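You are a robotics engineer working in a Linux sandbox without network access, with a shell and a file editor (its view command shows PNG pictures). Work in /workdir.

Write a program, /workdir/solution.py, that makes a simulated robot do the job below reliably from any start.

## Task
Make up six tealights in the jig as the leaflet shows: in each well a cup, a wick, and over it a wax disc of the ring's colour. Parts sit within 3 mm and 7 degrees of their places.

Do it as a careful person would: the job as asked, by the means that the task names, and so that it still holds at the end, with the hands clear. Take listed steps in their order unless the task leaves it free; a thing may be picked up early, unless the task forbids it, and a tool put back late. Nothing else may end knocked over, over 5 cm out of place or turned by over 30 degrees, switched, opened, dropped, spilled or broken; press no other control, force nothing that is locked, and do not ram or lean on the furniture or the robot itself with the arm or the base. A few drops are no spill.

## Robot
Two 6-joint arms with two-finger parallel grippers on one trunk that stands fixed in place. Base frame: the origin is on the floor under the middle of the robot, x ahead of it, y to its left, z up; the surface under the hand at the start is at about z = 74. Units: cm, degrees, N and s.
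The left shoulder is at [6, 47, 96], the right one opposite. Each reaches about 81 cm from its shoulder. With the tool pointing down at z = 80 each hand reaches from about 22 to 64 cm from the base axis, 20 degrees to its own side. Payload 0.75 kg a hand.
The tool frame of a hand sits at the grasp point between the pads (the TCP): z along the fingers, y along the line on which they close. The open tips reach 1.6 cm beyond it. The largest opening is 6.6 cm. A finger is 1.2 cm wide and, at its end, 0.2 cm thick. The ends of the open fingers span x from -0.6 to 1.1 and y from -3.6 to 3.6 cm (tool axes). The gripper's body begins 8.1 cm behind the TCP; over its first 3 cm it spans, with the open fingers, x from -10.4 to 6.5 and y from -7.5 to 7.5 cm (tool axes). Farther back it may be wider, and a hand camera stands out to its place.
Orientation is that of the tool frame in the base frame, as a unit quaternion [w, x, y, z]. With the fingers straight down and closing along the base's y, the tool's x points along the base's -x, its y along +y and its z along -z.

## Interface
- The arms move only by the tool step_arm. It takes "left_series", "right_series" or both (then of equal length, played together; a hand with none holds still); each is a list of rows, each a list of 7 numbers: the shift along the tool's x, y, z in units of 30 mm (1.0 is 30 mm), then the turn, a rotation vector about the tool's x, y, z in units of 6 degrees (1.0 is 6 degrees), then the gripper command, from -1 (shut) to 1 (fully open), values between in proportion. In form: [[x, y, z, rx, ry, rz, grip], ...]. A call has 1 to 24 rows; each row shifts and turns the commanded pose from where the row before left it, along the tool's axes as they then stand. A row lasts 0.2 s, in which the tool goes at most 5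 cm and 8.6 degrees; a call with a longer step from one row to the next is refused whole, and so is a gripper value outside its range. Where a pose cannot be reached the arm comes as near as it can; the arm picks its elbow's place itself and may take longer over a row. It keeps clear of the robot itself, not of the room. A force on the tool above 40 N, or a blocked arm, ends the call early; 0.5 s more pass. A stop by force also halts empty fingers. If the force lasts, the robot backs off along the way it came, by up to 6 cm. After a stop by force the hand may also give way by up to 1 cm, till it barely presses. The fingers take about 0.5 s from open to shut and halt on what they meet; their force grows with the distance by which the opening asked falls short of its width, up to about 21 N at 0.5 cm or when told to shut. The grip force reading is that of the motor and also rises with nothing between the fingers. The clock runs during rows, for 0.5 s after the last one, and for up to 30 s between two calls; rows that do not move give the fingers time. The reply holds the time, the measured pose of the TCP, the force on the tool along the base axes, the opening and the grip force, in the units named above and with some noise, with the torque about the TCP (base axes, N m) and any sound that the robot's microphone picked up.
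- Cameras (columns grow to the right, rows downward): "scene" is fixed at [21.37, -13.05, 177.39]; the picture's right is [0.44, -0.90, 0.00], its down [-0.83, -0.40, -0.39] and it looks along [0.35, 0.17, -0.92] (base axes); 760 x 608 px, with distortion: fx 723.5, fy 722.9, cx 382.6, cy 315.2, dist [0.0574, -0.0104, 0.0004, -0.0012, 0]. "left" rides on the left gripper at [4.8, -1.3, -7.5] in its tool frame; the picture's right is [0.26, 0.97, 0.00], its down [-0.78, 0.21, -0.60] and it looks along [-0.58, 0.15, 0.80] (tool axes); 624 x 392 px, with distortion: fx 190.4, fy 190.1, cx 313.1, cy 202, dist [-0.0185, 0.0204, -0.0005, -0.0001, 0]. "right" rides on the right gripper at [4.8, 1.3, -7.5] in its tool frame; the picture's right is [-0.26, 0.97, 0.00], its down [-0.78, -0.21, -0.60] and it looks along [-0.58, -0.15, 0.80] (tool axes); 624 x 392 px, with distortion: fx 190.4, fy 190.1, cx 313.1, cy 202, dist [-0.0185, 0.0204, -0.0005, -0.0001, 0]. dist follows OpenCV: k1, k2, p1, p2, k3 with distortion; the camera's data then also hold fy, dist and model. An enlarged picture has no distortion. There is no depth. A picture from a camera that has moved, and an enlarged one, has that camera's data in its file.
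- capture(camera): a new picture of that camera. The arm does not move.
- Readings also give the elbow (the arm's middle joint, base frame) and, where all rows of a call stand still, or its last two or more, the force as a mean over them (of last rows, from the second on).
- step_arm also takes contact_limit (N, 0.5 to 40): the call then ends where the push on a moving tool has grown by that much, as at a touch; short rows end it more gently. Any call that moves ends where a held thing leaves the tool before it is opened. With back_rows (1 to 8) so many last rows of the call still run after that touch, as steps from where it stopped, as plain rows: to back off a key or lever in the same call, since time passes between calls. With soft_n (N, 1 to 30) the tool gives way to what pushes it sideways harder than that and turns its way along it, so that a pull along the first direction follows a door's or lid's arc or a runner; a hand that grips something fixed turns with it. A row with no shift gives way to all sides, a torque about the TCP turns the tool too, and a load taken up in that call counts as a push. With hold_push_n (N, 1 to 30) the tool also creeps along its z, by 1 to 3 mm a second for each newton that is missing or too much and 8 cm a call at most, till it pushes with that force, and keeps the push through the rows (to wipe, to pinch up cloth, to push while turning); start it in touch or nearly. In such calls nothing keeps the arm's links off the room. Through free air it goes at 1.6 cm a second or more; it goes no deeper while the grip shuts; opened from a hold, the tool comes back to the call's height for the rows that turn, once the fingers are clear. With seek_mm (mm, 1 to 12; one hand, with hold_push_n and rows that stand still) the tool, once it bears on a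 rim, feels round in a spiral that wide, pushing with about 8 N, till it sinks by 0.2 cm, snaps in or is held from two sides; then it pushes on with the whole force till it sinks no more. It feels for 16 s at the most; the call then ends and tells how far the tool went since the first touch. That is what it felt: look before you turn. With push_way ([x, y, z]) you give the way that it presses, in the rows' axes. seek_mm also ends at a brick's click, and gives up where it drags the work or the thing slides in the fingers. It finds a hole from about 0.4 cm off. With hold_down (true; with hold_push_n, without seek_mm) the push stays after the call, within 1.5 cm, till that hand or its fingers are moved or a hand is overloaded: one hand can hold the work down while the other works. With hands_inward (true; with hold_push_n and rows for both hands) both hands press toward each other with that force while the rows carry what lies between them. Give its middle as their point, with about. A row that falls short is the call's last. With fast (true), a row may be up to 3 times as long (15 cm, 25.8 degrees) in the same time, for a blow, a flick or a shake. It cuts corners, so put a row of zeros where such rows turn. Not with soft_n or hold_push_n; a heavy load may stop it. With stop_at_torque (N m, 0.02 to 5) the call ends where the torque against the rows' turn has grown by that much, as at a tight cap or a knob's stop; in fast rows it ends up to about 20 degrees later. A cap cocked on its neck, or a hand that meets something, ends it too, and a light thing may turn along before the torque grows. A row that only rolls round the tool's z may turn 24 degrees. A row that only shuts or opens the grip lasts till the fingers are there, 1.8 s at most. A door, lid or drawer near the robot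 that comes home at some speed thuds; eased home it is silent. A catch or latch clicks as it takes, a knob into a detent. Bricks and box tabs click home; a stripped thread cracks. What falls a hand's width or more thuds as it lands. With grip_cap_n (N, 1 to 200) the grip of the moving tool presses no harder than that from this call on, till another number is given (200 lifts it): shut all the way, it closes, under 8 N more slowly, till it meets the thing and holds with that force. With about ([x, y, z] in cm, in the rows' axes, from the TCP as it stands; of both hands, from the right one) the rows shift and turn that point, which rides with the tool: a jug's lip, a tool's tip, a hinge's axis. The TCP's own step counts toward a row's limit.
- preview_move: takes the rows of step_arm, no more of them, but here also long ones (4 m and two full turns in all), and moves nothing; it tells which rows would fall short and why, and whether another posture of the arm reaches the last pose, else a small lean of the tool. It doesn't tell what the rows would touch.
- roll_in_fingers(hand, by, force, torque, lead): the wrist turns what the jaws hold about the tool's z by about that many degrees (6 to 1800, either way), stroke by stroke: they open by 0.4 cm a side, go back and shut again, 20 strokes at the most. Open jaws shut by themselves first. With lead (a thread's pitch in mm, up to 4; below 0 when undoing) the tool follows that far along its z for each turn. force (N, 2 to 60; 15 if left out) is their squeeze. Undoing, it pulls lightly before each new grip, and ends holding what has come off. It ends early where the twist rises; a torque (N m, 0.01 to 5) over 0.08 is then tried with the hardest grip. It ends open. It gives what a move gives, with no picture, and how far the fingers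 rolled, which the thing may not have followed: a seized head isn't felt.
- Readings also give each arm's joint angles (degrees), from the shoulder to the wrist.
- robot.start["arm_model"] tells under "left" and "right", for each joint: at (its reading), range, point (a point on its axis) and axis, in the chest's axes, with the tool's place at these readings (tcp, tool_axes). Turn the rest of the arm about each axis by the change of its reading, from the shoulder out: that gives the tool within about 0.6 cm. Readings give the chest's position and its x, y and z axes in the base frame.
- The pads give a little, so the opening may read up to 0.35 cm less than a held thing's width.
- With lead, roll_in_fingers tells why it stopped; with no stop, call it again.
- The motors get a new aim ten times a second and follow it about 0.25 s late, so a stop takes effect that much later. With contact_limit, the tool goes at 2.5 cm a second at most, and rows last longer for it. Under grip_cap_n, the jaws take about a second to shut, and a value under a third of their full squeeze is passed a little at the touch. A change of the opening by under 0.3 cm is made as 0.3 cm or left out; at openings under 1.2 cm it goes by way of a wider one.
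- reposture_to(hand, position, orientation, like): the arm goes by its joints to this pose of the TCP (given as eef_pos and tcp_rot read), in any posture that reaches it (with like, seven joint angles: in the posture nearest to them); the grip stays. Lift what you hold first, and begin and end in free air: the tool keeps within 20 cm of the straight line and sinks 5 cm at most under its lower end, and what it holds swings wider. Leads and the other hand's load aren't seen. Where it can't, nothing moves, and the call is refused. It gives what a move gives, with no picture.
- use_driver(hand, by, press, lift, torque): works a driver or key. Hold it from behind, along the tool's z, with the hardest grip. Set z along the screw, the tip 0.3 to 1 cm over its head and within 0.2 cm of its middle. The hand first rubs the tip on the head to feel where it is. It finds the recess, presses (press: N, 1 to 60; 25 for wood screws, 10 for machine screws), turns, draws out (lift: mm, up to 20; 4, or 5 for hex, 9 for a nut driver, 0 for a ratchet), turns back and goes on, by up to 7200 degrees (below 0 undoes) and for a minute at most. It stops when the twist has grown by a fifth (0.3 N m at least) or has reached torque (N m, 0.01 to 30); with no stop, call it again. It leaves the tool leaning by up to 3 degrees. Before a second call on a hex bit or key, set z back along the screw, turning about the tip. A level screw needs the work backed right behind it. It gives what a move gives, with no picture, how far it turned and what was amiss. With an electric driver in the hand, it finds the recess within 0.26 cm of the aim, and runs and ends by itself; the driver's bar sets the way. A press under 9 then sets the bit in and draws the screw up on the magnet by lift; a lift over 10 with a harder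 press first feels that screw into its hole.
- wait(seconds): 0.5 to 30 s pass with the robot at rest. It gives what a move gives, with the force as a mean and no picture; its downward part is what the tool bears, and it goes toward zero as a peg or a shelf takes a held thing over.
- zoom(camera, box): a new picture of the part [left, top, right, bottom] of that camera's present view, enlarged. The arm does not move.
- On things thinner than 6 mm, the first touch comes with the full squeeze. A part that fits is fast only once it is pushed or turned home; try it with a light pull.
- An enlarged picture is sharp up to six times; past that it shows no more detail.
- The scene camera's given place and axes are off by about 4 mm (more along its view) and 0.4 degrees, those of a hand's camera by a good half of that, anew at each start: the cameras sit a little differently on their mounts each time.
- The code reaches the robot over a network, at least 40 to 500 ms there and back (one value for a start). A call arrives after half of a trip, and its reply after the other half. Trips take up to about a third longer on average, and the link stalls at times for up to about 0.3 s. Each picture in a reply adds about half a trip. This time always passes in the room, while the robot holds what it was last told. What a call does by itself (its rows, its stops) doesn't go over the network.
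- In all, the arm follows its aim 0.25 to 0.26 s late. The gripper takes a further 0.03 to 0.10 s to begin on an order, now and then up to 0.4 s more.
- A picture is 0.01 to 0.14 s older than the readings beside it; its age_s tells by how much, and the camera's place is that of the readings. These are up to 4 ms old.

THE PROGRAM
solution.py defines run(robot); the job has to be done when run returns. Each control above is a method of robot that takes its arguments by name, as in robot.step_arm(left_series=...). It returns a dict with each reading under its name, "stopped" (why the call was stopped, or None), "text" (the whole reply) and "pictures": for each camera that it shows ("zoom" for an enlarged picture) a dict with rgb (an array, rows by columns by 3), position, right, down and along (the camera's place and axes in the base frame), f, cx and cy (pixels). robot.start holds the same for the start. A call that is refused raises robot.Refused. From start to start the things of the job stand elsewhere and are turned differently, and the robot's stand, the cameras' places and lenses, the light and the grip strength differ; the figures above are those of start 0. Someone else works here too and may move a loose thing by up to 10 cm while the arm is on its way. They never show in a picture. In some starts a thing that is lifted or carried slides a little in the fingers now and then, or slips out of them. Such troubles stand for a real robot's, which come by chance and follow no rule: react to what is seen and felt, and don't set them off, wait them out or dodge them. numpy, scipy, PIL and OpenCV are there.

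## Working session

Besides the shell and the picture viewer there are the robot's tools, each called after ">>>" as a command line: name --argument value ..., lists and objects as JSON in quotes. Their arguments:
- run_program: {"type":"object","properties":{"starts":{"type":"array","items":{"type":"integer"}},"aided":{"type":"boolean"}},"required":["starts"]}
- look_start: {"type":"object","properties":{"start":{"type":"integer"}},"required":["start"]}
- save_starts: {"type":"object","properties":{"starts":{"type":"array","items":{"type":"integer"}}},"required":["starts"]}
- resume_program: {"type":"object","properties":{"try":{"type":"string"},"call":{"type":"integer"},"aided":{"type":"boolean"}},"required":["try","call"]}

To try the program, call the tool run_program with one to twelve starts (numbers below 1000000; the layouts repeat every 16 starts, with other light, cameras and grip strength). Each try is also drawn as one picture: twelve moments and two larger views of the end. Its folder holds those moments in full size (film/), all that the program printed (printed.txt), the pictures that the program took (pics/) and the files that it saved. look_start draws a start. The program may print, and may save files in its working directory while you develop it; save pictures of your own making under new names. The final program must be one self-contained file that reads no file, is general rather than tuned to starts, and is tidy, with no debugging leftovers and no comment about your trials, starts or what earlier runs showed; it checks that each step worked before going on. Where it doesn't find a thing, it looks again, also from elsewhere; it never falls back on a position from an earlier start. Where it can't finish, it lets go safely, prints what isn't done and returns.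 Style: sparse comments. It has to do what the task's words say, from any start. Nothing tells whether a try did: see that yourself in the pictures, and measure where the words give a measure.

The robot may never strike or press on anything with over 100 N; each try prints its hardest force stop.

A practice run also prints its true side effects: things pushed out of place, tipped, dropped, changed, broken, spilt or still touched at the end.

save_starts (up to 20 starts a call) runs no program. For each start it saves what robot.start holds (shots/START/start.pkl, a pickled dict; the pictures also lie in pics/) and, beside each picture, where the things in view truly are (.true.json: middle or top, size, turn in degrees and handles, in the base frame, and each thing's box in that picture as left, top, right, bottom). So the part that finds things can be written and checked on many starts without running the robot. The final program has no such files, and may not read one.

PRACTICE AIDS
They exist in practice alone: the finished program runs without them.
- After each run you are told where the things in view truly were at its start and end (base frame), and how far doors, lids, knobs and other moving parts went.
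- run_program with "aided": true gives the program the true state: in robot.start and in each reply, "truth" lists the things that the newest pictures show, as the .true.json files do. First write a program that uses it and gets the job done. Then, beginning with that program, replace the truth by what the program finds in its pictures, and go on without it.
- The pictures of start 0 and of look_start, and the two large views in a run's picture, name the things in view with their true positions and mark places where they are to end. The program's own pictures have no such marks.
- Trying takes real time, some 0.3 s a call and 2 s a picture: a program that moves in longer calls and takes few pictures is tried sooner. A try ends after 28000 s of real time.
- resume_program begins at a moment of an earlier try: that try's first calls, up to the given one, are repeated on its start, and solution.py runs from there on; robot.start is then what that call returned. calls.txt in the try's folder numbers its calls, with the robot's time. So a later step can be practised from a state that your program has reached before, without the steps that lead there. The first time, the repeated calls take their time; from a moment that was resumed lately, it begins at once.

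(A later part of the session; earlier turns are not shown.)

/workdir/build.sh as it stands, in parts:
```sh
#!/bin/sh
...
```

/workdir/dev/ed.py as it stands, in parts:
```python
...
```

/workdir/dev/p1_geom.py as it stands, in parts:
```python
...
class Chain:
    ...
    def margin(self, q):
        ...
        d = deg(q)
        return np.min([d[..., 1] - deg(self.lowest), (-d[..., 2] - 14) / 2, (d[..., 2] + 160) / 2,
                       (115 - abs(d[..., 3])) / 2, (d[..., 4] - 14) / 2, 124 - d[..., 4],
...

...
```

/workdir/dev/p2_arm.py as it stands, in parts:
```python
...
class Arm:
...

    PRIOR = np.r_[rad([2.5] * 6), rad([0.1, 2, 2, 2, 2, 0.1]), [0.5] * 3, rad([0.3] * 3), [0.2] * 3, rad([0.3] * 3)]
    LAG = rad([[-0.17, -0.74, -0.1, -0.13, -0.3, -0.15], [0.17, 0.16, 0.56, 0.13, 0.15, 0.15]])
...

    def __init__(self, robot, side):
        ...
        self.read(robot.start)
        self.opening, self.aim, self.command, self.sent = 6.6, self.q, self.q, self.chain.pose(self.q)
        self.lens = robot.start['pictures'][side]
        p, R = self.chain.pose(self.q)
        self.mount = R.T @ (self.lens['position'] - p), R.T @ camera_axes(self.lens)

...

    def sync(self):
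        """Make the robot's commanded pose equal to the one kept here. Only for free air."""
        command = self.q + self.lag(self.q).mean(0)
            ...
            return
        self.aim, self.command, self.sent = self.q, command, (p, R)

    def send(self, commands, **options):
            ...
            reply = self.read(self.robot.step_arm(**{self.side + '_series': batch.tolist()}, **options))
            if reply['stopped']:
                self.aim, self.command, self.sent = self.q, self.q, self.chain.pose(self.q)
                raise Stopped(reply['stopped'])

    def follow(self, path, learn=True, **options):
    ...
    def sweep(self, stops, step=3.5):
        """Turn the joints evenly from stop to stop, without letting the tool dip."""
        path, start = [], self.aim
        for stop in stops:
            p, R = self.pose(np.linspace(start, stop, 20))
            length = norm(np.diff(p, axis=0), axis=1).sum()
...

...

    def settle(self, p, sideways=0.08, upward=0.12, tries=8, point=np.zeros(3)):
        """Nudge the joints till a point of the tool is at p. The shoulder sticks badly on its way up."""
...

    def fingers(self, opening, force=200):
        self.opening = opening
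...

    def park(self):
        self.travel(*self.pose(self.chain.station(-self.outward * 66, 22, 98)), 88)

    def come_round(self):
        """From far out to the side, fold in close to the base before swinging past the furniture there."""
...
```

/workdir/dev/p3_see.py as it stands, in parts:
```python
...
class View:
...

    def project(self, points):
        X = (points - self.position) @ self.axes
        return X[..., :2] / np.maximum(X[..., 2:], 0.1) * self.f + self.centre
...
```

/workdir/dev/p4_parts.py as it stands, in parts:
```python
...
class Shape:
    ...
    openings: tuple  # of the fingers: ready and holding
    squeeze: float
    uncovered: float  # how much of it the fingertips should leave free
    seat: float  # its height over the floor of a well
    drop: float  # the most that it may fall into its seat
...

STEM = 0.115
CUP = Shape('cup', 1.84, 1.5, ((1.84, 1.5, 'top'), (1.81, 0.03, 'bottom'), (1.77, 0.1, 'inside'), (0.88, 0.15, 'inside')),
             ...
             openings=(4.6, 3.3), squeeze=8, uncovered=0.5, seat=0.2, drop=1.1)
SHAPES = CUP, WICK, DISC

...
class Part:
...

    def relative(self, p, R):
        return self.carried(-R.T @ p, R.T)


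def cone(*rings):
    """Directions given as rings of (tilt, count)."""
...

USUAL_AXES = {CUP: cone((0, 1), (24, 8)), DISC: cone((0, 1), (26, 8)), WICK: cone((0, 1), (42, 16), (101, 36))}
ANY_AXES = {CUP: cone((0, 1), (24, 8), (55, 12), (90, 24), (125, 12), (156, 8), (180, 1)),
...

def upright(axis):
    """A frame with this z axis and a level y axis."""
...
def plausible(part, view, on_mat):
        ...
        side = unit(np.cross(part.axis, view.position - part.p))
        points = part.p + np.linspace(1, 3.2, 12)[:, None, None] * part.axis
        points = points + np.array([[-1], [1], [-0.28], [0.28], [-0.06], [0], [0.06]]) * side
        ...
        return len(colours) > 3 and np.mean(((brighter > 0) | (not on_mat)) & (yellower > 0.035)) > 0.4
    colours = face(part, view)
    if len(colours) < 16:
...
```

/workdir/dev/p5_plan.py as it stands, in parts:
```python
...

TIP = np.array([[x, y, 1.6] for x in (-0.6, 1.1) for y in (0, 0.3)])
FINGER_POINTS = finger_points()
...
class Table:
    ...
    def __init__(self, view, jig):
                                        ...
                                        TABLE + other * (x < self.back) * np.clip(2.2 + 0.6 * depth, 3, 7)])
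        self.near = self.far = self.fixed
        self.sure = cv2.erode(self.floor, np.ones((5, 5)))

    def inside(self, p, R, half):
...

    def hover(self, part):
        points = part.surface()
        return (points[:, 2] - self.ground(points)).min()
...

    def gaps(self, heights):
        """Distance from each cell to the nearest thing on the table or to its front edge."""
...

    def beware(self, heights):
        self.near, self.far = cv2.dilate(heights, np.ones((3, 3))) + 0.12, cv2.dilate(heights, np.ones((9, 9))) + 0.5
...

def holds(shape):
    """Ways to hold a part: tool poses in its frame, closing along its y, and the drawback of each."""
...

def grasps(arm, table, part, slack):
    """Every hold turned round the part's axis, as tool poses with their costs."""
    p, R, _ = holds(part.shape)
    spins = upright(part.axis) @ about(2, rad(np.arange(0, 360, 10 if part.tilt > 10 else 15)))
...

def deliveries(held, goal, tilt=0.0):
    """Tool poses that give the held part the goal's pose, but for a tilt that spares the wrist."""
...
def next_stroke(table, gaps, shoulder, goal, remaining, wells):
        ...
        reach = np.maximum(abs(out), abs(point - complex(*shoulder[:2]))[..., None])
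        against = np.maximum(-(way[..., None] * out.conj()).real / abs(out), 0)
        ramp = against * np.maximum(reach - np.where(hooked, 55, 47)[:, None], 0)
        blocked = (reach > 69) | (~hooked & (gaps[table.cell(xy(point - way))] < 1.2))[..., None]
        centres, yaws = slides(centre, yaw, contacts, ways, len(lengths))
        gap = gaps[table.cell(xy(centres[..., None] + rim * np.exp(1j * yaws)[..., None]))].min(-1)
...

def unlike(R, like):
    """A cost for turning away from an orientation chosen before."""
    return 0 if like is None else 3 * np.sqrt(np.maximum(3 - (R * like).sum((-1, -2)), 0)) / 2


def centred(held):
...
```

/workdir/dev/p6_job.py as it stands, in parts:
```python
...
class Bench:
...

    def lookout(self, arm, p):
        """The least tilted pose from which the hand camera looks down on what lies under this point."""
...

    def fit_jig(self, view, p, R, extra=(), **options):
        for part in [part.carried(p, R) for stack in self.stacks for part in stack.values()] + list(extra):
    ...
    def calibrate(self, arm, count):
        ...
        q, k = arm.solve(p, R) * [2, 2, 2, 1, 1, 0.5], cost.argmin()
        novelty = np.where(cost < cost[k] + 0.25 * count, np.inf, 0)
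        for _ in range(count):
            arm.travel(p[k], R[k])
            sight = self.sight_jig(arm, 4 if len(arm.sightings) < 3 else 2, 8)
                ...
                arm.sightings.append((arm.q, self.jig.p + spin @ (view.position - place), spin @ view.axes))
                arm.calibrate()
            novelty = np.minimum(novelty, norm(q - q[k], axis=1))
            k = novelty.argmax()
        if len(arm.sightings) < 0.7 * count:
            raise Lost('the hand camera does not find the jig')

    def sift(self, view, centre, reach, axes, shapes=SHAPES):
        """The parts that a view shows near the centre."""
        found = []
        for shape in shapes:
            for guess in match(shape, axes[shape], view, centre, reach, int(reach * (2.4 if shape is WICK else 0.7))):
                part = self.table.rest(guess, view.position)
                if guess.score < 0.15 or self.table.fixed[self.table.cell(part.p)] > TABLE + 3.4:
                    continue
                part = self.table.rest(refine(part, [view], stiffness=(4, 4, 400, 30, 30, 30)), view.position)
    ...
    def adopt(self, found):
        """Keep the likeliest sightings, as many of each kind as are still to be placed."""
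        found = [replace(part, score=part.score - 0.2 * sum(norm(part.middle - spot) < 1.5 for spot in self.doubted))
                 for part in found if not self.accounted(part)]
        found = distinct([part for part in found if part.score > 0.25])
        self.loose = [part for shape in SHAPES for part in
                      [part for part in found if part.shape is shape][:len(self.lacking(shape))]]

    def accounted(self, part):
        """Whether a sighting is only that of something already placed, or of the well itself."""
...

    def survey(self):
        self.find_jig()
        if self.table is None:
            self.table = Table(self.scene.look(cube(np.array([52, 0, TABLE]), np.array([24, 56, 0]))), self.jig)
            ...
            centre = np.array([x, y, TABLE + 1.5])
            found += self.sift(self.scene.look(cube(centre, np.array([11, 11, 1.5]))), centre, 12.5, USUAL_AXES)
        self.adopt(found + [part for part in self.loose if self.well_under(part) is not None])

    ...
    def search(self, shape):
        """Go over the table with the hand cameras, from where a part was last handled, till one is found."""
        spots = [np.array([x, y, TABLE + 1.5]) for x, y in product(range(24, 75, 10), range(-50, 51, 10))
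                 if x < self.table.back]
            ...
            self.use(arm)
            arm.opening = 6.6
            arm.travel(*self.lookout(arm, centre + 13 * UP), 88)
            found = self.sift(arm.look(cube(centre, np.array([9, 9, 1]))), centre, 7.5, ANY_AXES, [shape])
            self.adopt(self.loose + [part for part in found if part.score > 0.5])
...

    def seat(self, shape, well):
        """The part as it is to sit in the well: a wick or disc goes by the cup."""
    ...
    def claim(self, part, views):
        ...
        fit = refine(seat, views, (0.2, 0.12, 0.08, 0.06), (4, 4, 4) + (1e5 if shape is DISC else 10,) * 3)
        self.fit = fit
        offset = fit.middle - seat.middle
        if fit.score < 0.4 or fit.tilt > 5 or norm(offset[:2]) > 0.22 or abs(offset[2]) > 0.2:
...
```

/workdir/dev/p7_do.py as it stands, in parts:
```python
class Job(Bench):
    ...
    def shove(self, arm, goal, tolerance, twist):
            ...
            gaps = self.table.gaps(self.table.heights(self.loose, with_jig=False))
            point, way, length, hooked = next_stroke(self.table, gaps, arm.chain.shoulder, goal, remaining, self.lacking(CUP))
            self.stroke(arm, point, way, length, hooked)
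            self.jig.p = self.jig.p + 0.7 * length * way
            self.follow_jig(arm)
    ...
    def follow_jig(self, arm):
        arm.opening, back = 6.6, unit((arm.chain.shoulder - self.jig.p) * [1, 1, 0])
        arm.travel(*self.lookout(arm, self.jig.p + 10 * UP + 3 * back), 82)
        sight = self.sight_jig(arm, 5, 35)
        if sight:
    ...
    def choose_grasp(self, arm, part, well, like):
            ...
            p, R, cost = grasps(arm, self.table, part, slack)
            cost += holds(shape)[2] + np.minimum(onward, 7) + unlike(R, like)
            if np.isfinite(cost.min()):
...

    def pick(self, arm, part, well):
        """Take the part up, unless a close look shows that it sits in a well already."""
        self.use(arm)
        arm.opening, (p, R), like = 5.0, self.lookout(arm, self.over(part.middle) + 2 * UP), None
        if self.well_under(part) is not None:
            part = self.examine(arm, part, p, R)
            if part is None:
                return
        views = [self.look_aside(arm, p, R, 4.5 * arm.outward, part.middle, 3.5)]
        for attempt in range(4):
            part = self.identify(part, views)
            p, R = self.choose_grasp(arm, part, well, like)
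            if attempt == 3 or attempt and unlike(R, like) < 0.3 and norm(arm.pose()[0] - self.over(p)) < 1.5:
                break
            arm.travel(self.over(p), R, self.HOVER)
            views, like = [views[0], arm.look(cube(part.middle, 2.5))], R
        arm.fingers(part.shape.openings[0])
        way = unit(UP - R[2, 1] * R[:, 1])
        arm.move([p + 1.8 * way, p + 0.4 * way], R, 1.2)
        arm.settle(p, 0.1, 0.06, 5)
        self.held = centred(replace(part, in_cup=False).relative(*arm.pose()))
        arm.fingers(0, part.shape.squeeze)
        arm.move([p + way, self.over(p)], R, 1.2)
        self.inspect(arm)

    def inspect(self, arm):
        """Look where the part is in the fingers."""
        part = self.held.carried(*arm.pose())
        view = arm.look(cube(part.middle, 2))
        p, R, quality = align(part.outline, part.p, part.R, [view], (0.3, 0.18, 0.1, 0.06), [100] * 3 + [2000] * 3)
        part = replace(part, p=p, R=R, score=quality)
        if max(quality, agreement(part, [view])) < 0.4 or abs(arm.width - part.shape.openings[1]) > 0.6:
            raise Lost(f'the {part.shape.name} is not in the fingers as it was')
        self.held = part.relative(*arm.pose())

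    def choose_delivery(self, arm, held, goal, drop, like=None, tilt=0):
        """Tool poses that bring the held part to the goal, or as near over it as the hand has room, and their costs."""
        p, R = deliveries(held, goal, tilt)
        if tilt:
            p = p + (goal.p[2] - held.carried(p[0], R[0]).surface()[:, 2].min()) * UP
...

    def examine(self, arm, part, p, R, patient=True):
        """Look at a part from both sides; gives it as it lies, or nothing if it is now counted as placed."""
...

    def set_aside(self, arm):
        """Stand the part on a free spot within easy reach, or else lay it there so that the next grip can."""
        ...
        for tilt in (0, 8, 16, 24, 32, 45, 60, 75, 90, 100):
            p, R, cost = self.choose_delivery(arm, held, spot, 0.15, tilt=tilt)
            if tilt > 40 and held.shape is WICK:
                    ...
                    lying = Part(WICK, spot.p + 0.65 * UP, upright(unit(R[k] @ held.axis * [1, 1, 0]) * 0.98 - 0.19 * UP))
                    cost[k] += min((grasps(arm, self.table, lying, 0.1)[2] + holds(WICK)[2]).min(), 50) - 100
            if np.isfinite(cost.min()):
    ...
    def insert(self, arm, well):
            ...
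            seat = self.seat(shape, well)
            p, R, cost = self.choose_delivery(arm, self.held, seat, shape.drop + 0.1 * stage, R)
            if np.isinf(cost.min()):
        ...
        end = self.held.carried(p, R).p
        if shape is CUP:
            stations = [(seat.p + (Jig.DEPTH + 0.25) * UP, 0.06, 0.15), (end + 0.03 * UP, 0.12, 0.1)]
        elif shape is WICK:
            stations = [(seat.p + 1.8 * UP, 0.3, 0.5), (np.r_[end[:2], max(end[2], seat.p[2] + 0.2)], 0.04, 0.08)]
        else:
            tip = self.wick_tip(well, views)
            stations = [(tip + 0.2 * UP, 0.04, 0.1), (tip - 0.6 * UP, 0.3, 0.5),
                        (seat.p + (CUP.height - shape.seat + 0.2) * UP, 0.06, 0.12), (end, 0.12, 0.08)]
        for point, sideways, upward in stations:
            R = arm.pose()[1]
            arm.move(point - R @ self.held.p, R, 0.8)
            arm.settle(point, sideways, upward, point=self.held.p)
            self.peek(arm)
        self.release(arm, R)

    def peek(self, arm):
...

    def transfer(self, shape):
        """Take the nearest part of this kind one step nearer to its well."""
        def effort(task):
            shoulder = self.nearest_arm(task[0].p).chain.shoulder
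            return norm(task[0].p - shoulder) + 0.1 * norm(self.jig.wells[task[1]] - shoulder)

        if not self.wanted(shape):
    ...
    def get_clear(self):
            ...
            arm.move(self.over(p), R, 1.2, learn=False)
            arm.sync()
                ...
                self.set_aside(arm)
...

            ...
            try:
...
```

```bash
cd /workdir && grep -m2 -o ".\{60\}out of reach.\{80\}" runs/030_start3/printed.txt; mkdir -p dev/old024 && cp dev/p[1-7]_*.py dev/old024/ && cat > /tmp/ed1.py <<'EOF'
exec(open('/workdir/dev/ed.py').read())
sub('p1_geom.py',"(-d[..., 2] - 14) / 2","(-d[..., 2] - 22) / 2")

# ---- arm
sub('p2_arm.py',"""        self.opening, self.aim, self.command, self.sent = 6.6, self.q, self.q, self.chain.pose(self.q)
        self.lens = robot.start['pictures'][side]
""","""        self.lose_step()
        self.opening, self.lens = 6.6, robot.start['pictures'][side]
""")
sub('p2_arm.py',"""    def sync(self):
""","""    def lose_step(self):
        self.aim, self.command, self.sent, self.in_step = self.q, self.q, self.chain.pose(self.q), False

    def sync(self):
""")
sub('p2_arm.py',"self.aim, self.command, self.sent = self.q, command, (p, R)","self.aim, self.command, self.sent, self.in_step = self.q, command, (p, R), True")
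sub('p2_arm.py',"""            if reply['stopped']:
                self.aim, self.command, self.sent = self.q, self.q, self.chain.pose(self.q)
                raise Stopped(reply['stopped'])
""","""            if reply['stopped'] or 'out of reach' in reply['text']:
                self.lose_step()
                raise Stopped(reply['stopped'] or f'the {self.side} hand fell short')
""")
sub('p2_arm.py',"""        path, start = [], self.aim
        for stop in stops:
""","""        if not self.in_step:
            self.sync()
        path, start = [], self.aim
        for stop in stops:
""")
cut('p2_arm.py',"    def settle(","    def fingers(",'''    def settle(self, p, sideways, upward, tries, point=np.zeros(3)):
        """Nudge the joints till a point of the tool is at p. The shoulder sticks badly on its way up."""
        tolerance, push = np.array([sideways, sideways, upward]), np.zeros((2, 6))
        masks = [np.r_[mask, 0] for mask in np.ndindex(2, 2, 2, 2, 2) if 0 < sum(mask) < 4]
        for attempt in range(tries + 1):
            tcp, R = self.pose()
            miss, self.aim = (p - tcp - R @ point) / tolerance, self.q
            last = attempt == tries or max(norm(miss[:2]), abs(miss[2])) < 1
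            if norm(miss * tolerance) > (0.6 if last else 1.5):
                raise Stopped(f'the {self.side} hand is held up')
            if last:
                return
            J = self.chain.levers(self.q, -point[2]) / tolerance[:, None]
            steps = [np.clip(mask * np.linalg.lstsq(J * mask, miss, rcond=None)[0], -0.035, 0.035) for mask in masks]
            step = min(steps, key=lambda s: norm(J @ s - miss) + 0.25 * np.count_nonzero(s) + 1.5 * (s[1] > 0)
                       + 0.5 * deg(norm(s)))
            way, lag, self.aim = (step > 0).astype(int), self.lag(self.q), self.q + step
            self.send([self.aim + np.where(step, (lag + push)[way, range(6)], lag.mean(0))] * 2)
            short = (step != 0) * (self.aim - self.q)
            push[way, range(6)] += 0.6 * short + rad(0.04) * np.sign(step) * (short * step > 0.7 * step ** 2)
            push = np.clip(push, -0.012, 0.012)

''')
sub('p2_arm.py',"""22, 98)), 88)
""","""22, 98)), 88)
        self.sync()
""")
sub('p2_arm.py',"    PRIOR = np.r_[rad([2.5] * 6), rad([0.1, 2, 2, 2, 2, 0.1]), [0.5] * 3, rad([0.3] * 3), [0.2] * 3, rad([0.3] * 3)]",
"    PRIOR = np.r_[rad([2.5] * 6 + [0.1, 2, 2, 2, 2, 0.1]), [0.5] * 3, rad([0.3] * 3), [0.2] * 3, rad([0.3] * 3)]")

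# ---- views
sub('p3_see.py',"""    def project(self, points):
""","""    def relative(self, p, R):
        return replace(self, position=R.T @ (self.position - p), axes=R.T @ self.axes)

    def project(self, points):
""")

# ---- parts
sub('p4_parts.py',"""    squeeze: float
    uncovered: float  # how much of it the fingertips should leave free
""","""    pinch: float  # how far from its axis the fingers meet
""")
cut('p4_parts.py',"STEM = 0.115","SHAPES =",'''STEM, SQUEEZE = 0.115, 8
# A cup would be crushed by a grip across it, so it is taken by its wall.
CUP = Shape('cup', 1.84, 1.5,
            ((1.84, 1.5, 'top'), (1.81, 0.03, 'bottom'), (1.77, 0.1, 'inside'), (0.88, 0.15, 'inside')),
            openings=(1.4, 0.1), pinch=1.8, seat=0, drop=0.35)
WICK = Shape('wick', 0.735, 3.4, ((0.735, 0.05, 'plate'),), openings=(1.4, 0.2), pinch=0, seat=0.1, drop=0.25)
DISC = Shape('disc', 1.66, 1.2, ((1.66, 1.14, 'top'), (1.66, 0.08, 'bottom'), (0.22, 1.2, 'on top')),
             openings=(4.6, 3.3), pinch=0, seat=0.2, drop=1.1)
''')
cut('p4_parts.py',"USUAL_AXES =","def upright",'''USUAL = {CUP: cone((0, 1), (24, 8)), DISC: cone((0, 1), (26, 8)), WICK: cone((0, 1), (42, 16), (101, 36))}
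RESTING = {CUP: cone((0, 1), (90, 24)), DISC: cone((0, 1), (90, 24)), WICK: cone((0, 1), (101, 36))}
LEANING = {CUP: cone((22, 12), (55, 12)), DISC: cone((25, 12), (55, 12)),
           WICK: cone((14, 6), (28, 12), (42, 16), (60, 24), (80, 30), (120, 24))}


''')
cut('p4_parts.py',"        points = part.p + np.linspace(1, 3.2, 12)","    colours = face(part, view)",'''        points = part.p + np.r_[np.linspace(1, 3.2, 12), np.linspace(3.9, 5.1, 7)][:, None, None] * part.axis
        points = points + np.array([[-1], [1], [-0.28], [0.28], [-0.06], [0], [0.06]]) * side
        colours, seen = np.log(view.colour(points) + 5), view.shows(points[:, 5])
        red, yellow = colours[..., 0], colours[..., :2].mean(-1) - colours[..., 2]
        brighter = red[:, 4:].max(1) > np.minimum(red[:, :2].max(1), red[:, 2:4].max(1))
        stem = (brighter | (not on_mat)) & (yellow[:, 4:].max(1) > yellow[:, 2:4].max(1) + 0.035) & seen
        return stem[:12].sum() > max(0.4 * seen[:12].sum(), 2) and (part.tilt < 60 or stem[12:].sum() < 4)
''')

# ---- plan
sub('p5_plan.py',"for x in (-0.6, 1.1) for y in (0, 0.3)])","for x in (-0.6, 0.85) for y in (0, 0.3)])")
sub('p5_plan.py',"""        self.near = self.far = self.fixed
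        self.sure = cv2.erode(self.floor, np.ones((5, 5)))
""","""        self.fixed[x < 18.5] = TABLE + 13  # the robot itself
        self.near = self.far = self.fixed
        self.sure = cv2.erode(self.floor, np.ones((5, 5)))
        self.off_mat = self.distances(self.floor == TABLE)
""")
sub('p5_plan.py',"""    def hover(self, part):
""","""    def may_hold(self, p):
        \"\"\"Whether a part can have got to this point.\"\"\"
        near = self.off_mat[self.cell(p)] < 15 or norm(p - self.jig.p) < 25
        return near and self.fixed[self.cell(p)] < TABLE + 3.4

    def oddness(self, part):
        \"\"\"How unlikely it is that a part lies like this: it leans only where the ground has a step.\"\"\"
        lean = abs(angle_between(RESTING[part.shape], UP) - part.tilt).min()
        propped = np.ptp(self.ground(part.middle + 2.3 * cone((90, 16)))) > 0 and lean > 10
        return 0.2 * max(abs(self.hover(part)) - 0.3, 0) + (0.03 if propped else 0.15) * min(lean / 2, 1)

    def hover(self, part):
""")
cut('p5_plan.py',"    def gaps(self","    def beware(",'''    def distances(self, free):
        return cv2.distanceTransform(free.astype(np.uint8), cv2.DIST_L2, 5) * self.PITCH

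    def gaps(self, heights):
        """Distance from each cell to the nearest thing on the table or to its front edge."""
        return self.distances((heights <= TABLE) & (self.points[..., 0] > 20))

''')
cut('p5_plan.py',"def holds(shape)","def grasps(",'''def cup_holds(R, lean):
    outline = np.linspace([FINGER[1, 0], TIP[0], TIP[2]], [TIP[0], TIP[2], FINGER[1, 2]], 80).reshape(-1, 3) @ R.T
    for overlap, side in product((0.5, 0.65, 0.8), (-1, 1)):
        rim = outline[:, 2].min() + overlap
        sunk = outline[outline[:, 2] < rim, 0]
        if abs(lean) < 61 and np.ptp(sunk) < 2.4:
            p = [-(sunk.min() + sunk.max()) / 2, side * CUP.pinch, CUP.height - rim]
            yield p, (lean / 25) ** 2 + 4 * (0.8 - overlap) + 3 * max(np.ptp(sunk) - 1.9, 0)


def wick_holds(R, lean):
    for height, (aside, depth) in product((1.1, 1.4, 1.8, 2.3), ((0.1, 0.45), (0.1, 0.3), (0.35, 0.16), (-0.3, 0.16))):
        p = height * UP - R @ [aside, 0, 1.6 - depth]
        foot = (np.linspace([-0.75, 0, 0.1], [0.75, 0, 0.1], 7) - p) @ R
        if not np.any((foot[:, 2] < 1.75) & (abs(foot[:, 0] - 0.15) < 1.25 - 0.22 * foot[:, 2])):
            yield p, (lean / 35) ** 2 + 2.3 - height + 6 * (0.45 - depth) * np.sin(rad(lean)) ** 2


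def disc_holds(R, lean):
    slant = min(abs(lean), 180 - abs(lean))
    if slant > 55:
        yield DISC.height / 2 * UP - 1.25 * R[:, 2], (lean / 25) ** 2
        return
    corner = TIP[-1 if R[2, 0] * R[2, 2] > 0 else 0, 0]
    touch = np.sign(corner) * 0.4 * min(slant / 25, 1)
    for level in (0.2, 0.35, 0.5, 0.65):
        overlap = DISC.height - level - abs(corner - touch) * np.sin(rad(slant))
        if overlap > 0.3:
            height = DISC.height - overlap if abs(lean) < 90 else overlap
            yield height * UP - R @ [touch, 0, 1.6], (lean / 25) ** 2 + 10 * max(0.62 - overlap, 0) + 3 * abs(level - 0.5)


def holds(ways):
    """Ways to hold a part: tool poses in its frame, closing along its y, and the drawback of each."""
    leaning = [(about(1, -rad(lean)) @ TOOL_DOWN, lean) for lean in np.arange(-150, 151, 7.5)]
    rows = [(p, R, cost) for R, lean in leaning for p, cost in ways(R, lean)]
    return tuple(np.array(column) for column in zip(*rows))


HOLDS = {CUP: holds(cup_holds), WICK: holds(wick_holds), DISC: holds(disc_holds)}


''')
sub('p5_plan.py',"p, R, _ = holds(part.shape)","p, R, _ = HOLDS[part.shape]")
cut('p5_plan.py',"def deliveries(","def xy(",'''def deliveries(held, goal, like, tilt):
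    """Tool poses that give the held part the goal's pose, but for a tilt that spares the wrist."""
    R = swing(like @ held.axis, goal.axis) @ like
    R = turn(unit(np.cross(R[:, 2], -UP)) * rad(tilt)) @ R
    R = turn(rad(np.arange(0, 360, 10))[:, None] * goal.axis) @ R
    return goal.p - R @ held.p, R


def unlike(R, like):
    """A cost for turning away from an orientation chosen before."""
    return 0 if like is None else 1.5 * np.sqrt(np.maximum(3 - (R * like).sum((-1, -2)), 0))


def centred(held):
    """The pose that a part takes between the closed fingers."""
    middle, R = held.middle, upright(unit(held.axis * [1, 0, 1]))
    middle[1] = np.sign(middle[1]) * held.shape.pinch
    return replace(held, p=middle - R[:, 2] * held.shape.height / 2, R=R)


def locate(held, view):
    """Where a part is between the fingers, from a view in the tool frame. It can only have slid or swung there."""
    axes = about(1, rad(np.arange(-24, 25, 6))) @ held.axis
    guesses = [held] + [centred(guess) for guess in match(held.shape, axes, view, held.middle, 0.8, 4)]
    fits = [refine(guess, [view], (0.16, 0.12, 0.09, 0.06), (100, 400, 100, 3000, 300, 3000)) for guess in guesses]
    best = max(fits, key=lambda fit: fit.score - 0.06 * norm(fit.middle - held.middle)
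               - 0.003 * angle_between(fit.axis, held.axis))
    return replace(best, colour=held.colour)


''')
cut('p5_plan.py',"\n\ndef unlike(R, like):\n    \"\"\"A cost for turning away from an orientation chosen before.\"\"\"\n    return 0 if like is None else 3",None,"")
sub('p5_plan.py',"""        against = np.maximum(-(way[..., None] * out.conj()).real / abs(out), 0)
        ramp = against * np.maximum(reach - np.where(hooked, 55, 47)[:, None], 0)
        blocked = (reach > 69) | (~hooked & (gaps[table.cell(xy(point - way))] < 1.2))[..., None]
""","""        outward = (way[..., None] * out.conj()).real / abs(out)
        ramp = np.maximum(-outward, 0) * np.maximum(reach - np.where(hooked, 55, 47)[:, None], 0)
        cramped = gaps[table.cell(xy(point - way))][..., None] < 1.2
        blocked = (reach > 69) | np.where(hooked[:, None], outward > 0.3, cramped)
""")
EOF
python3 /tmp/ed1.py && tail -5 dev/p5_plan.py
```

```text
grasp_force', 'left_joint angles', 'left_elbow', 'left hand out of reach, approached as far as the arm can', 'right_eef_pos', 'right_tcp_rot', 'right_ft
        first = np.c_[picked[1], picked[2]] if first is None else first[picked[0]]
        centre, yaw, cost = centres[picked][:, None], yaws[picked][:, None], total[picked]
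        best = min(best, (2 * outlook[picked][0] - cost[0], *first[0]))
    point, way = (table.jig.R[:, :2] @ xy(z[best[1]]) for z in (contacts, ways))
    return table.jig.p + point, unit(way * [1, 1, 0]), lengths[best[2]], hooked[best[1]]
```

```bash
cd /workdir && cat > /tmp/ed2.py <<'EOF'
exec(open('/workdir/dev/ed.py').read())
cut('p6_job.py',"    def lookout(","    def fit_jig(",'''    def lookout(self, arm, target, height):
        """The handiest pose at that height over the target in which the tool points at it, or as near it as can be."""
        for shortfall in range(0, 20, 2):
            aim = target + shortfall * unit((arm.chain.shoulder - target) * [1, 1, 0])
            R = leans(arm, aim)
            p = aim + R[..., 2] * height / R[:, 2:, 2]
            cost = strain(arm, p, R) + 10 * np.maximum(1 - self.table.room(p, R, [6.6]), 0)
            if cost.min() < 20:
                return p[cost.argmin()], R[cost.argmin()]
        raise Lost('a place is out of reach')

''')
sub('p6_job.py',"""        novelty = np.where(cost < cost[k] + 0.25 * count, np.inf, 0)
        for _ in range(count):
""","""        novelty = np.where(cost < cost[k] + 0.25 * count, np.inf, 0)
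        for _ in range(2 * count):
""")
sub('p6_job.py',"""                arm.calibrate()
            novelty = np.minimum(novelty, norm(q - q[k], axis=1))
            k = novelty.argmax()
        if len(arm.sightings) < 0.7 * count:
            raise Lost('the hand camera does not find the jig')
""","""                arm.calibrate()
            if len(arm.sightings) == count:
                return
            novelty = np.minimum(novelty, norm(q - q[k], axis=1))
            k = novelty.argmax()
        raise Lost('the hand camera does not find the jig')
""")
sub('p6_job.py',"if guess.score < 0.15 or self.table.fixed[self.table.cell(part.p)] > TABLE + 3.4:","if guess.score < 0.15 or not self.table.may_hold(part.p):")
sub('p6_job.py',"centre, 12.5, USUAL_AXES)\n        self.adopt(found + [part for part in self.loose if self.well_under(part) is not None])","centre, 12.5, USUAL)\n        self.adopt(found + self.loose)")
sub('p6_job.py',"""        found = [replace(part, score=part.score - 0.2 * sum(norm(part.middle - spot) < 1.5 for spot in self.doubted))
                 for part in found if not self.accounted(part)]
        found = distinct([part for part in found if part.score > 0.25])
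""","""        found = [replace(part, score=part.score - 0.2 * self.doubts(part)) for part in found if not self.accounted(part)]
        found = distinct([part for part in found if part.score > 0.25] + self.loose)
""")
sub('p6_job.py',"self.adopt(found + self.loose)","self.adopt(found)")
sub('p6_job.py',"""    def accounted(self""","""    def doubts(self, part):
        return sum(norm(part.middle - spot) < 1.5 for spot in self.doubted)

    def accounted(self""")
cut('p6_job.py',"        spots = [np.array([x, y, TABLE + 1.5])","    def seat(",'''        spots = [np.array([x, y, TABLE + 1.5]) for x, y in product(range(24, 75, 10), range(-50, 51, 10))]
        axes = {shape: np.vstack([RESTING[shape], LEANING[shape]])}
        self.beware()
        for centre in sorted([*self.jig.wells, *filter(self.table.may_hold, spots)], key=lambda p: norm(p - self.latest)):
            arm = self.nearest_arm(centre + [0, 15 * np.sign(self.latest[1]), 0])
            self.use(arm)
            arm.opening = 6.6
            arm.travel(*self.lookout(arm, centre, 11), 86)
            found = self.sift(arm.look(cube(centre, np.array([9, 9, 1]))), centre, 7.5, axes)
            self.adopt([part for part in found if part.score - self.table.oddness(part) > 0.5])
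            if self.wanted(shape):
                return
        raise Lost(f'no {shape.name} in sight')

    def identify(self, part, views):
        """The part's pose as the views show it, near where it was."""
        shape, well, fits = part.shape, self.well_under(part), []
        in_cup = well is not None and CUP in self.stacks[well] and shape is WICK
        for axes, give in ((RESTING[shape], 1e6), (LEANING[shape], 10), (RESTING[shape], 10)):
            guesses = [self.table.rest(guess, view.position) for view in views
                       for guess in match(shape, axes, view, part.middle, 2.5, 3, in_cup)]
            fits += [refine(guess, views, (0.25, 0.15, 0.1, 0.06), (4, 4, 4 if views[1:] else 400, give, give, 10))
                     for guess in guesses]
        fits = [fit for fit in fits
                if fit.score > 0.45 and any(plausible(fit, view, self.table.on_mat(fit)) for view in views)]
        if not fits:
            self.doubted.append(part.middle)
            raise Lost(f'no {shape.name} there')
        return replace(max(fits, key=lambda fit: fit.score - self.table.oddness(fit)), colour=part.colour)

''')
sub('p6_job.py',"def sift(self, view, centre, reach, axes, shapes=SHAPES):","def sift(self, view, centre, reach, axes):")
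sub('p6_job.py',"        for shape in shapes:\n","        for shape in axes:\n")
sub('p6_job.py',"        self.fit = fit\n","")

# ---- handling
sub('p7_do.py',"""        arm.opening, back = 6.6, unit((arm.chain.shoulder - self.jig.p) * [1, 1, 0])
        arm.travel(*self.lookout(arm, self.jig.p + 10 * UP + 3 * back), 82)
""","""        arm.opening = 6.6
        arm.travel(*self.lookout(arm, self.jig.p, 10), 82)
""")
sub('p7_do.py',"""            point, way, length, hooked = next_stroke(self.table, gaps, arm.chain.shoulder, goal, remaining, self.lacking(CUP))
""","""            point, way, length, hooked = next_stroke(self.table, gaps, arm.chain.shoulder, goal, remaining,
                                                     self.lacking(CUP))
""")
sub('p7_do.py',"cost += holds(shape)[2]","cost += HOLDS[shape][2]")
sub('p7_do.py',"holds(WICK)[2]","HOLDS[WICK][2]")
cut('p7_do.py',"    def pick(","    def choose_delivery(",'''    def pick(self, arm, part, well):
        """Take the part up, unless a close look shows that it sits in a well already."""
        self.use(arm)
        self.beware()
        arm.opening, (p, R), like = 5.0, self.lookout(arm, part.middle, 6.5), None
        if self.well_under(part) is not None:
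            part = self.examine(arm, part, p, R)
            if part is None:
                return
        views = [self.look_aside(arm, p, R, 0, part.middle, 4)]
        for attempt in range(4):
            part = self.identify(part, views)
            p, R = self.choose_grasp(arm, part, well, like)
            if attempt == 3 or attempt and unlike(R, like) < 0.6:
                break
            like = R
            views = [self.look_aside(arm, self.over(p), R, side, part.middle, 2.7) for side in (4.5 * arm.outward, 0)]
        self.reach_down(arm, part.shape, p, R)
        self.held = centred(replace(part, in_cup=False).relative(*arm.pose()))
        arm.fingers(0, SQUEEZE)
        arm.move([p + unit(UP - R[2, 1] * R[:, 1]), self.over(p)], R, 1.2)
        self.inspect(arm)

    def reach_down(self, arm, shape, p, R):
        arm.opening, way = shape.openings[0], unit(UP - R[2, 1] * R[:, 1])
        arm.travel(self.over(p), R, self.HOVER)
        arm.move(p + 1.8 * way, R, 1.2)
        arm.move(p + 0.4 * way, R, 0.8)
        arm.settle(p, 0.1, 0.06, 6)

    def inspect(self, arm):
        """Look where the part is in the fingers."""
        view = arm.look(cube(self.held.carried(*arm.pose()).middle, 2.2))
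        held = locate(self.held, view.relative(*view.tool))
        if held.score < 0.4 or abs(arm.width - held.shape.openings[1]) > 0.6:
            raise Lost(f'the {held.shape.name} is not in the fingers as it was')
        self.held = held

''')
sub('p7_do.py',"""    def choose_delivery(self, arm, held, goal, drop, like=None, tilt=0):
        \"\"\"Tool poses that bring the held part to the goal, or as near over it as the hand has room, and their costs.\"\"\"
        p, R = deliveries(held, goal, tilt)
""","""    def choose_delivery(self, arm, goal, drop, like=None, tilt=0):
        \"\"\"Tool poses that bring the held part to the goal, or as near over it as the hand has room, with costs.\"\"\"
        held = self.held
        p, R = deliveries(held, goal, arm.pose()[1] if like is None else like, tilt)
""")
sub('p7_do.py',"self.choose_delivery(arm, held, spot, 0.15, tilt=tilt)","self.choose_delivery(arm, spot, 0.15, tilt=tilt)")
sub('p7_do.py',"self.choose_delivery(arm, self.held, seat,","self.choose_delivery(arm, seat,")
cut('p7_do.py',"    def examine(","    def set_aside(",'''    def examine(self, arm, part, p, R):
        """Look at a part from both sides; gives it as it lies, or nothing if it is now counted as placed."""
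        well = self.well_under(part)
        for attempt in range(3):
            arm.opening = 5.5
            views = [self.look_aside(arm, p, R, side, part.middle, 2.8) for side in (4, -4)]
            if self.claim(part, views):
                return None
            part = self.identify(part, views)
            if attempt == 2 or part.shape is not DISC or well is None or WICK not in self.stacks[well]:
                return part
            offset = part.middle - self.seat(DISC, well).middle
            if norm(offset[:2]) > 0.6 or offset[2] > 1.7 or part.tilt > 35:
                return part
            self.centre_disc(arm, well, unit((offset - part.axis) * [1, 1, 0]))

    def centre_disc(self, arm, well, way):
        """Close the fingers along that way on a disc that hangs on the rim of its cup, so that it drops in."""
        seat = self.seat(DISC, well)
        self.beware(well)
        p, R, cost = grasps(arm, self.table, replace(seat, p=seat.p + UP), 0)
        cost += HOLDS[DISC][2] - 5 * abs(R[..., 1] @ way)
        best = np.unravel_index(cost.argmin(), cost.shape)
        if np.isfinite(cost[best]):
            self.reach_down(arm, DISC, p[best], R[best])
            arm.fingers(0, SQUEEZE)
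            arm.fingers(DISC.openings[0])
            arm.move(self.over(p[best]), R[best], 1.2)

''')
cut('p7_do.py',"        if shape is CUP:\n            stations","    def transfer(",'''        if shape is CUP:
            stations = [(seat.p + (Jig.DEPTH + 0.25) * UP, 0.06, 0.15, 10), (end + 0.03 * UP, 0.12, 0.1, 3)]
        elif shape is WICK:
            stations = [(seat.p + 1.8 * UP, 0.3, 0.5, 3), (np.r_[end[:2], max(end[2], seat.p[2] + 0.2)], 0.05, 0.08, 12)]
        else:
            tip = self.wick_tip(well, views)
            stations = [(tip + 0.25 * UP, 0.05, 0.12, 16), (tip - 0.6 * UP, 0.3, 0.5, 3),
                        (seat.p + (CUP.height - shape.seat + 0.2) * UP, 0.05, 0.12, 12), (end, 0.12, 0.08, 3)]
        for point, *precision in stations:
            arm.move(point - R @ self.held.p, R, 0.8)
            arm.settle(point, *precision, point=self.held.p)
            R = arm.pose()[1]
        self.release(arm, R)

''')
sub('p7_do.py',"""            return norm(task[0].p - shoulder) + 0.1 * norm(self.jig.wells[task[1]] - shoulder)
""","""            return norm(task[0].p - shoulder) + 0.1 * norm(self.jig.wells[task[1]] - shoulder) + 30 * self.doubts(task[0])
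""")
cut('p7_do.py',"            arm.sync()\n            if self.held and","    def persist(",'''            if self.held and arm.width > self.held.shape.openings[1] - 1:
                self.set_aside(arm)
            self.held = None

''')
sub('p7_do.py',"""                if shaken:
                    self.get_clear()
                    self.find_jig() if len(self.loose + self.placed) == 18 else self.survey()
""","""                if shaken:
                    self.get_clear()
                    self.survey()
""")
sub('p7_do.py',"            arm.sync()\n            arm.come_round()","            arm.come_round()")
sub('p6_job.py',"""        found = []
        for x, y in product((31, 48, 65), np.arange(-42.5, 45, 17)):
            centre = np.array([x, y, TABLE + 1.5])
            found += self.sift(self.scene.look(cube(centre, np.array([11, 11, 1.5]))), centre, 12.5, USUAL)
        self.adopt(found)
""","""        if len(self.loose + self.placed) < len(SHAPES) * len(Jig.WELLS):
            centres = [np.array([x, y, TABLE + 1.5]) for x, y in product((31, 48, 65), np.arange(-42.5, 45, 17))]
            self.adopt([part for centre in centres for part in
                        self.sift(self.scene.look(cube(centre, np.array([11, 11, 1.5]))), centre, 12.5, USUAL)])
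""")
sub('p6_job.py',"""    def survey(self):
""","""    def survey(self):
        \"\"\"Find the jig and, if any is unaccounted for, the parts.\"\"\"
""")
EOF
python3 /tmp/ed2.py && ./build.sh && grep -n "holds(\|squeeze\|uncovered\|_AXES\|tamp\|peek" solution.py
```

```text
907:def cup_holds(R, lean):
917:def wick_holds(R, lean):
925:def disc_holds(R, lean):
939:def holds(ways):
946:HOLDS = {CUP: holds(cup_holds), WICK: holds(wick_holds), DISC: holds(disc_holds)}
```

```bash
cd /workdir && cat > /tmp/t1.py <<'EOF'
exec(open('/workdir/dev/ld.py').read())
ims=[]
for run in ('024_start0','024_start3','024_start4'):
    L=load(run)
    for i in L.tags('held'):
        d=L[i]; v=L[i-1]['v']
        if d['part'].shape is CUP: continue
        prior=d['prior'].relative(*v.tool); old=d['part'].relative(*v.tool)
        t=time.time(); r=locate(prior,v.relative(*v.tool))
        print(run[-1],i,prior.shape.name,'old s%.2f new s%.2f'%(agreement(d['part'],[v]),r.score),'vs prior',r.middle-prior.middle,'%.1f'%angle_between(r.axis,prior.axis),'vs old',r.middle-old.middle,'%.1f'%angle_between(r.axis,old.axis),'beta %.0f'%angle_between(r.axis,-UP),'%.1fs'%(time.time()-t))
        if angle_between(r.axis,old.axis)>5 and len(ims)<12: ims+= [tile(L,i-1,part=d['part'],half=2.1),tile(L,i-1,part=r.carried(*v.tool),half=2.1)]
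grid(ims,4,'/workdir/pics/a.png')
EOF
python3 /tmp/t1.py
```

```text
0 170 wick old s0.60 new s0.60 vs prior [-0.07 -0.01 -0.02] 0.1 vs old [-0. -0. -0.] 0.1 beta 0 0.0s
0 173 wick old s0.44 new s0.44 vs prior [-0.01 -0.   -0.  ] 0.1 vs old [ 0. -0.  0.] 0.1 beta 0 0.0s
0 182 wick old s0.56 new s0.57 vs prior [ 0.02 -0.01  0.  ] 0.4 vs old [-0.    0.01  0.02] 0.4 beta 0 0.0s
0 185 wick old s0.46 new s0.47 vs prior [-0.  0.  0.] 0.0 vs old [-0. -0.  0.] 0.0 beta 0 0.0s
0 194 wick old s0.66 new s0.63 vs prior [-0.02  0.01 -0.  ] 0.1 vs old [ 0.   -0.   -0.01] 0.2 beta 1 0.0s
0 197 wick old s0.36 new s0.37 vs prior [0.02 0.01 0.01] 0.1 vs old [ 0. -0.  0.] 0.1 beta 0 0.0s
0 206 wick old s0.57 new s0.55 vs prior [ 0.   -0.01  0.01] 0.1 vs old [-0.    0.    0.01] 0.2 beta 1 0.0s
0 209 wick old s0.37 new s0.37 vs prior [-0.01 -0.01  0.  ] 0.0 vs old [-0.  0.  0.] 0.0 beta 0 0.0s
0 228 wick old s0.46 new s0.48 vs prior [0.   0.01 0.03] 0.4 vs old [-0.01 -0.   -0.01] 0.4 beta 1 0.0s
0 231 wick old s0.42 new s0.42 vs prior [-0.   -0.    0.01] 0.1 vs old [-0.    0.    0.01] 0.0 beta 1 0.0s
0 260 wick old s0.35 new s0.35 vs prior [-0.01  0.   -0.  ] 0.0 vs old [ 0.   -0.   -0.01] 0.1 beta 7 0.0s
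0 263 wick old s0.41 new s0.40 vs prior [ 0.01  0.01 -0.  ] 0.2 vs old [ 0. -0.  0.] 0.2 beta 7 0.0s
0 272 disc old s0.72 new s0.76 vs prior [-0.08  0.03 -0.03] 2.1 vs old [-0.01 -0.   -0.  ] 1.7 beta 2 0.0s
0 277 disc old s0.56 new s0.59 vs prior [ 0.02  0.   -0.02] 4.6 vs old [ 0.03 -0.01 -0.02] 4.2 beta 5 0.0s
0 287 disc old s0.80 new s0.79 vs prior [-0.06  0.01 -0.03] 1.2 vs old [ 0.   -0.   -0.01] 0.8 beta 1 0.0s
0 292 disc old s0.55 new s0.56 vs prior [-0.01  0.    0.02] 0.5 vs old [ 0.  0. -0.] 0.3 beta 1 0.0s
0 302 disc old s0.82 new s0.81 vs prior [0.23 0.03 0.13] 1.3 vs old [ 0.02 -0.01 -0.03] 1.3 beta 1 0.0s
0 307 disc old s0.64 new s0.64 vs prior [ 0.01 -0.02  0.02] 1.0 vs old [ 0.01 -0.   -0.01] 0.6 beta 1 0.0s
0 317 disc old s0.76 new s0.75 vs prior [0.07 0.02 0.03] 1.1 vs old [ 0.01 -0.   -0.02] 0.7 beta 9 0.0s
0 322 disc old s0.71 new s0.73 vs prior [ 0.01  0.   -0.01] 0.7 vs old [ 0. -0. -0.] 0.4 beta 9 0.0s
0 332 disc old s0.82 new s0.84 vs prior [-0.04  0.03 -0.08] 0.6 vs old [ 0.01 -0.   -0.04] 0.7 beta 45 0.0s
0 341 disc old s0.54 new s0.73 vs prior [ 0.06  0.02 -0.01] 5.4 vs old [-0.    0.01 -0.05] 5.4 beta 0 0.0s
0 346 disc old s0.45 new s0.72 vs prior [-0.05  0.03 -0.01] 6.5 vs old [-0.06  0.04  0.01] 6.5 beta 1 0.0s
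0 361 disc old s0.70 new s0.55 vs prior [ 0.09 -0.    0.04] 1.4 vs old [-0.08  0.04  0.  ] 1.5 beta 9 0.0s
0 366 disc old s0.76 new s0.76 vs prior [0.   0.01 0.01] 1.0 vs old [-0.    0.01  0.01] 0.6 beta 7 0.0s
3 242 wick old s0.56 new s0.55 vs prior [ 0.1  -0.02  0.04] 0.5 vs old [ 0.01  0.01 -0.02] 0.5 beta 1 0.0s
3 245 wick old s0.42 new s0.42 vs prior [-0.    0.    0.01] 0.0 vs old [ 0. -0. -0.] 0.0 beta 1 0.0s
3 254 wick old s0.63 new s0.64 vs prior [0.02 0.01 0.01] 0.2 vs old [ 0.01 -0.   -0.01] 0.2 beta 1 0.0s
3 257 wick old s0.39 new s0.39 vs prior [0. 0. 0.] 0.0 vs old [-0.   -0.    0.01] 0.0 beta 1 0.0s
3 266 wick old s0.44 new s0.45 vs prior [-0.05  0.01 -0.02] 0.2 vs old [ 0.01 -0.01 -0.  ] 0.3 beta 7 0.0s
3 269 wick old s0.45 new s0.44 vs prior [ 0.  0. -0.] 0.4 vs old [ 0.01 -0.    0.  ] 0.4 beta 7 0.0s
3 308 wick old s0.36 new s0.68 vs prior [ 0.15  0.01 -0.02] 11.6 vs old [ 0.15  0.06 -0.07] 11.7 beta 71 0.0s
3 327 wick old s0.37 new s0.45 vs prior [ 0.07 -0.02  0.06] 0.2 vs old [0.   0.01 0.01] 0.2 beta 0 0.0s
3 330 wick old s0.36 new s0.35 vs prior [ 0.02 -0.01  0.01] 0.2 vs old [0. 0. 0.] 0.2 beta 0 0.0s
3 339 wick old s0.53 new s0.53 vs prior [0.06 0.01 0.  ] 0.9 vs old [ 0.03 -0.01  0.  ] 0.8 beta 13 0.0s
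3 342 wick old s0.50 new s0.47 vs prior [ 0.02 -0.   -0.01] 0.5 vs old [ 0.02  0.   -0.01] 0.4 beta 14 0.0s
3 425 wick old s0.29 new s0.58 vs prior [ 0.27 -0.02  0.17] 6.0 vs old [ 0.29 -0.    0.17] 5.9 beta 99 0.0s
3 463 wick old s0.31 new s0.35 vs prior [-0.02 -0.01  0.06] 2.0 vs old [ 0.01 -0.    0.01] 1.6 beta 69 0.0s
3 472 wick old s0.44 new s0.44 vs prior [-0.14 -0.02 -0.03] 6.6 vs old [-0.13  0.01 -0.04] 6.5 beta 6 0.0s
3 475 wick old s0.41 new s0.40 vs prior [-0.01  0.    0.  ] 0.0 vs old [0. 0. 0.] 0.0 beta 1 0.0s
3 484 disc old s0.68 new s0.71 vs prior [0.04 0.03 0.06] 1.2 vs old [ 0.   -0.02  0.04] 1.1 beta 7 0.0s
3 489 disc old s0.58 new s0.59 vs prior [0.01 0.01 0.  ] 0.6 vs old [ 0.01 -0.   -0.  ] 0.5 beta 7 0.0s
3 509 disc old s0.59 new s0.70 vs prior [0.15 0.03 0.07] 6.0 vs old [ 0.06 -0.02  0.04] 6.2 beta 2 0.0s
3 514 disc old s0.55 new s0.67 vs prior [ 0.09 -0.02  0.02] 5.9 vs old [ 0.08 -0.02  0.01] 5.8 beta 2 0.0s
3 545 disc old s0.49 new s0.65 vs prior [0.19 0.03 0.11] 6.6 vs old [ 0.09 -0.01  0.04] 6.8 beta 1 0.0s
3 550 disc old s0.40 new s0.52 vs prior [ 0.09 -0.    0.03] 6.1 vs old [ 0.08 -0.02  0.01] 6.1 beta 2 0.0s
3 623 disc old s0.57 new s0.66 vs prior [-0.08  0.02 -0.06] 5.7 vs old [-0.01 -0.02 -0.05] 5.4 beta 2 0.0s
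3 628 disc old s0.47 new s0.52 vs prior [-0.01 -0.02 -0.05] 5.3 vs old [ 0.06 -0.   -0.03] 4.9 beta 2 0.0s
3 643 disc old s0.46 new s0.64 vs prior [0.12 0.03 0.06] 6.7 vs old [ 0.08 -0.02  0.03] 6.8 beta 1 0.0s
3 658 disc old s0.50 new s0.62 vs prior [0.13 0.02 0.08] 6.5 vs old [ 0.07 -0.01  0.02] 6.6 beta 1 0.0s
3 663 disc old s0.45 new s0.54 vs prior [ 0.08 -0.01  0.02] 5.7 vs old [ 0.07 -0.01  0.  ] 5.7 beta 2 0.0s
3 702 disc old s0.62 new s0.63 vs prior [-0.03  0.03 -0.03] 0.8 vs old [-0.   -0.01  0.  ] 0.7 beta 14 0.0s
3 707 disc old s0.61 new s0.65 vs prior [ 0.02  0.01 -0.01] 2.0 vs old [ 0.01  0.01 -0.  ] 1.4 beta 13 0.0s
```

```bash
cd /workdir && python3 - <<'EOF'
exec(open('/workdir/dev/ed.py').read())
sub('p5_plan.py',"""    fits = [refine(guess, [view], (0.16, 0.12, 0.09, 0.06), (100, 400, 100, 3000, 300, 3000)) for guess in guesses]
""","""    fits = [refine(guess, [view], (span, 0.14, 0.1, 0.07, 0.06), (100, 400, 100, 3000, 300, 3000))
            for guess in guesses for span in (0.14, 0.3)]
""")
EOF
cat > /tmp/t1.py <<'EOF'
exec(open('/workdir/dev/ld.py').read())
ims=[]; S={WICK:[],DISC:[]}; N={WICK:[],DISC:[]}
for run in ('024_start0','024_start3','024_start4'):
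    L=load(run)
    for i in L.tags('held'):
        d=L[i]; v=L[i-1]['v']
        if d['part'].shape is CUP: continue
        prior=d['prior'].relative(*v.tool); old=d['part'].relative(*v.tool)
        r=locate(prior,v.relative(*v.tool))
        S[r.shape].append(r.score)
        if r.score<agreement(d['part'],[v])-0.03: print(run,i,r.score,agreement(d['part'],[v]))
        if r.shape is WICK:
            for dx in (-0.9,0.9):
                vv=v.relative(v.tool[0]+v.tool[1]@[0,dx*1.8,0],v.tool[1]); N[WICK].append(locate(prior,vv).score)
            if r.score<0.42 and len(ims)<8: ims.append(tile(L,i-1,part=r.carried(*v.tool),half=2.1))
for k in S: print(k.name,np.sort(S[k]),np.sort(N[k]))
grid(ims,4,'/workdir/pics/a.png')
EOF
python3 /tmp/t1.py
```

```text
024_start3 342 0.4699685470085532 0.5038640831649086
wick [0.34 0.35 0.37 0.37 0.39 0.4  0.4  0.41 0.42 0.42 0.44 0.44 0.45 0.45 0.47 0.47 0.47 0.47 0.53 0.55 0.56 0.57 0.58 0.59 0.63 0.64 0.68] [-0.02 -0.02 -0.01 -0.   -0.    0.01  0.01  0.03  0.03  0.03  0.04  0.04  0.05  0.05  0.05  0.05  0.06  0.06  0.06  0.06  0.06  0.07  0.07  0.07  0.07  0.08  0.08  0.1   0.1   0.1   0.1   0.1   0.1   0.1   0.11  0.11
  0.11  0.11  0.11  0.11  0.11  0.11  0.12  0.13  0.14  0.14  0.15  0.15  0.16  0.17  0.18  0.2   0.27  0.57]
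disc [0.53 0.53 0.54 0.56 0.58 0.59 0.62 0.63 0.64 0.65 0.65 0.65 0.66 0.67 0.71 0.71 0.71 0.72 0.73 0.75 0.76 0.76 0.76 0.79 0.81 0.84] []
```

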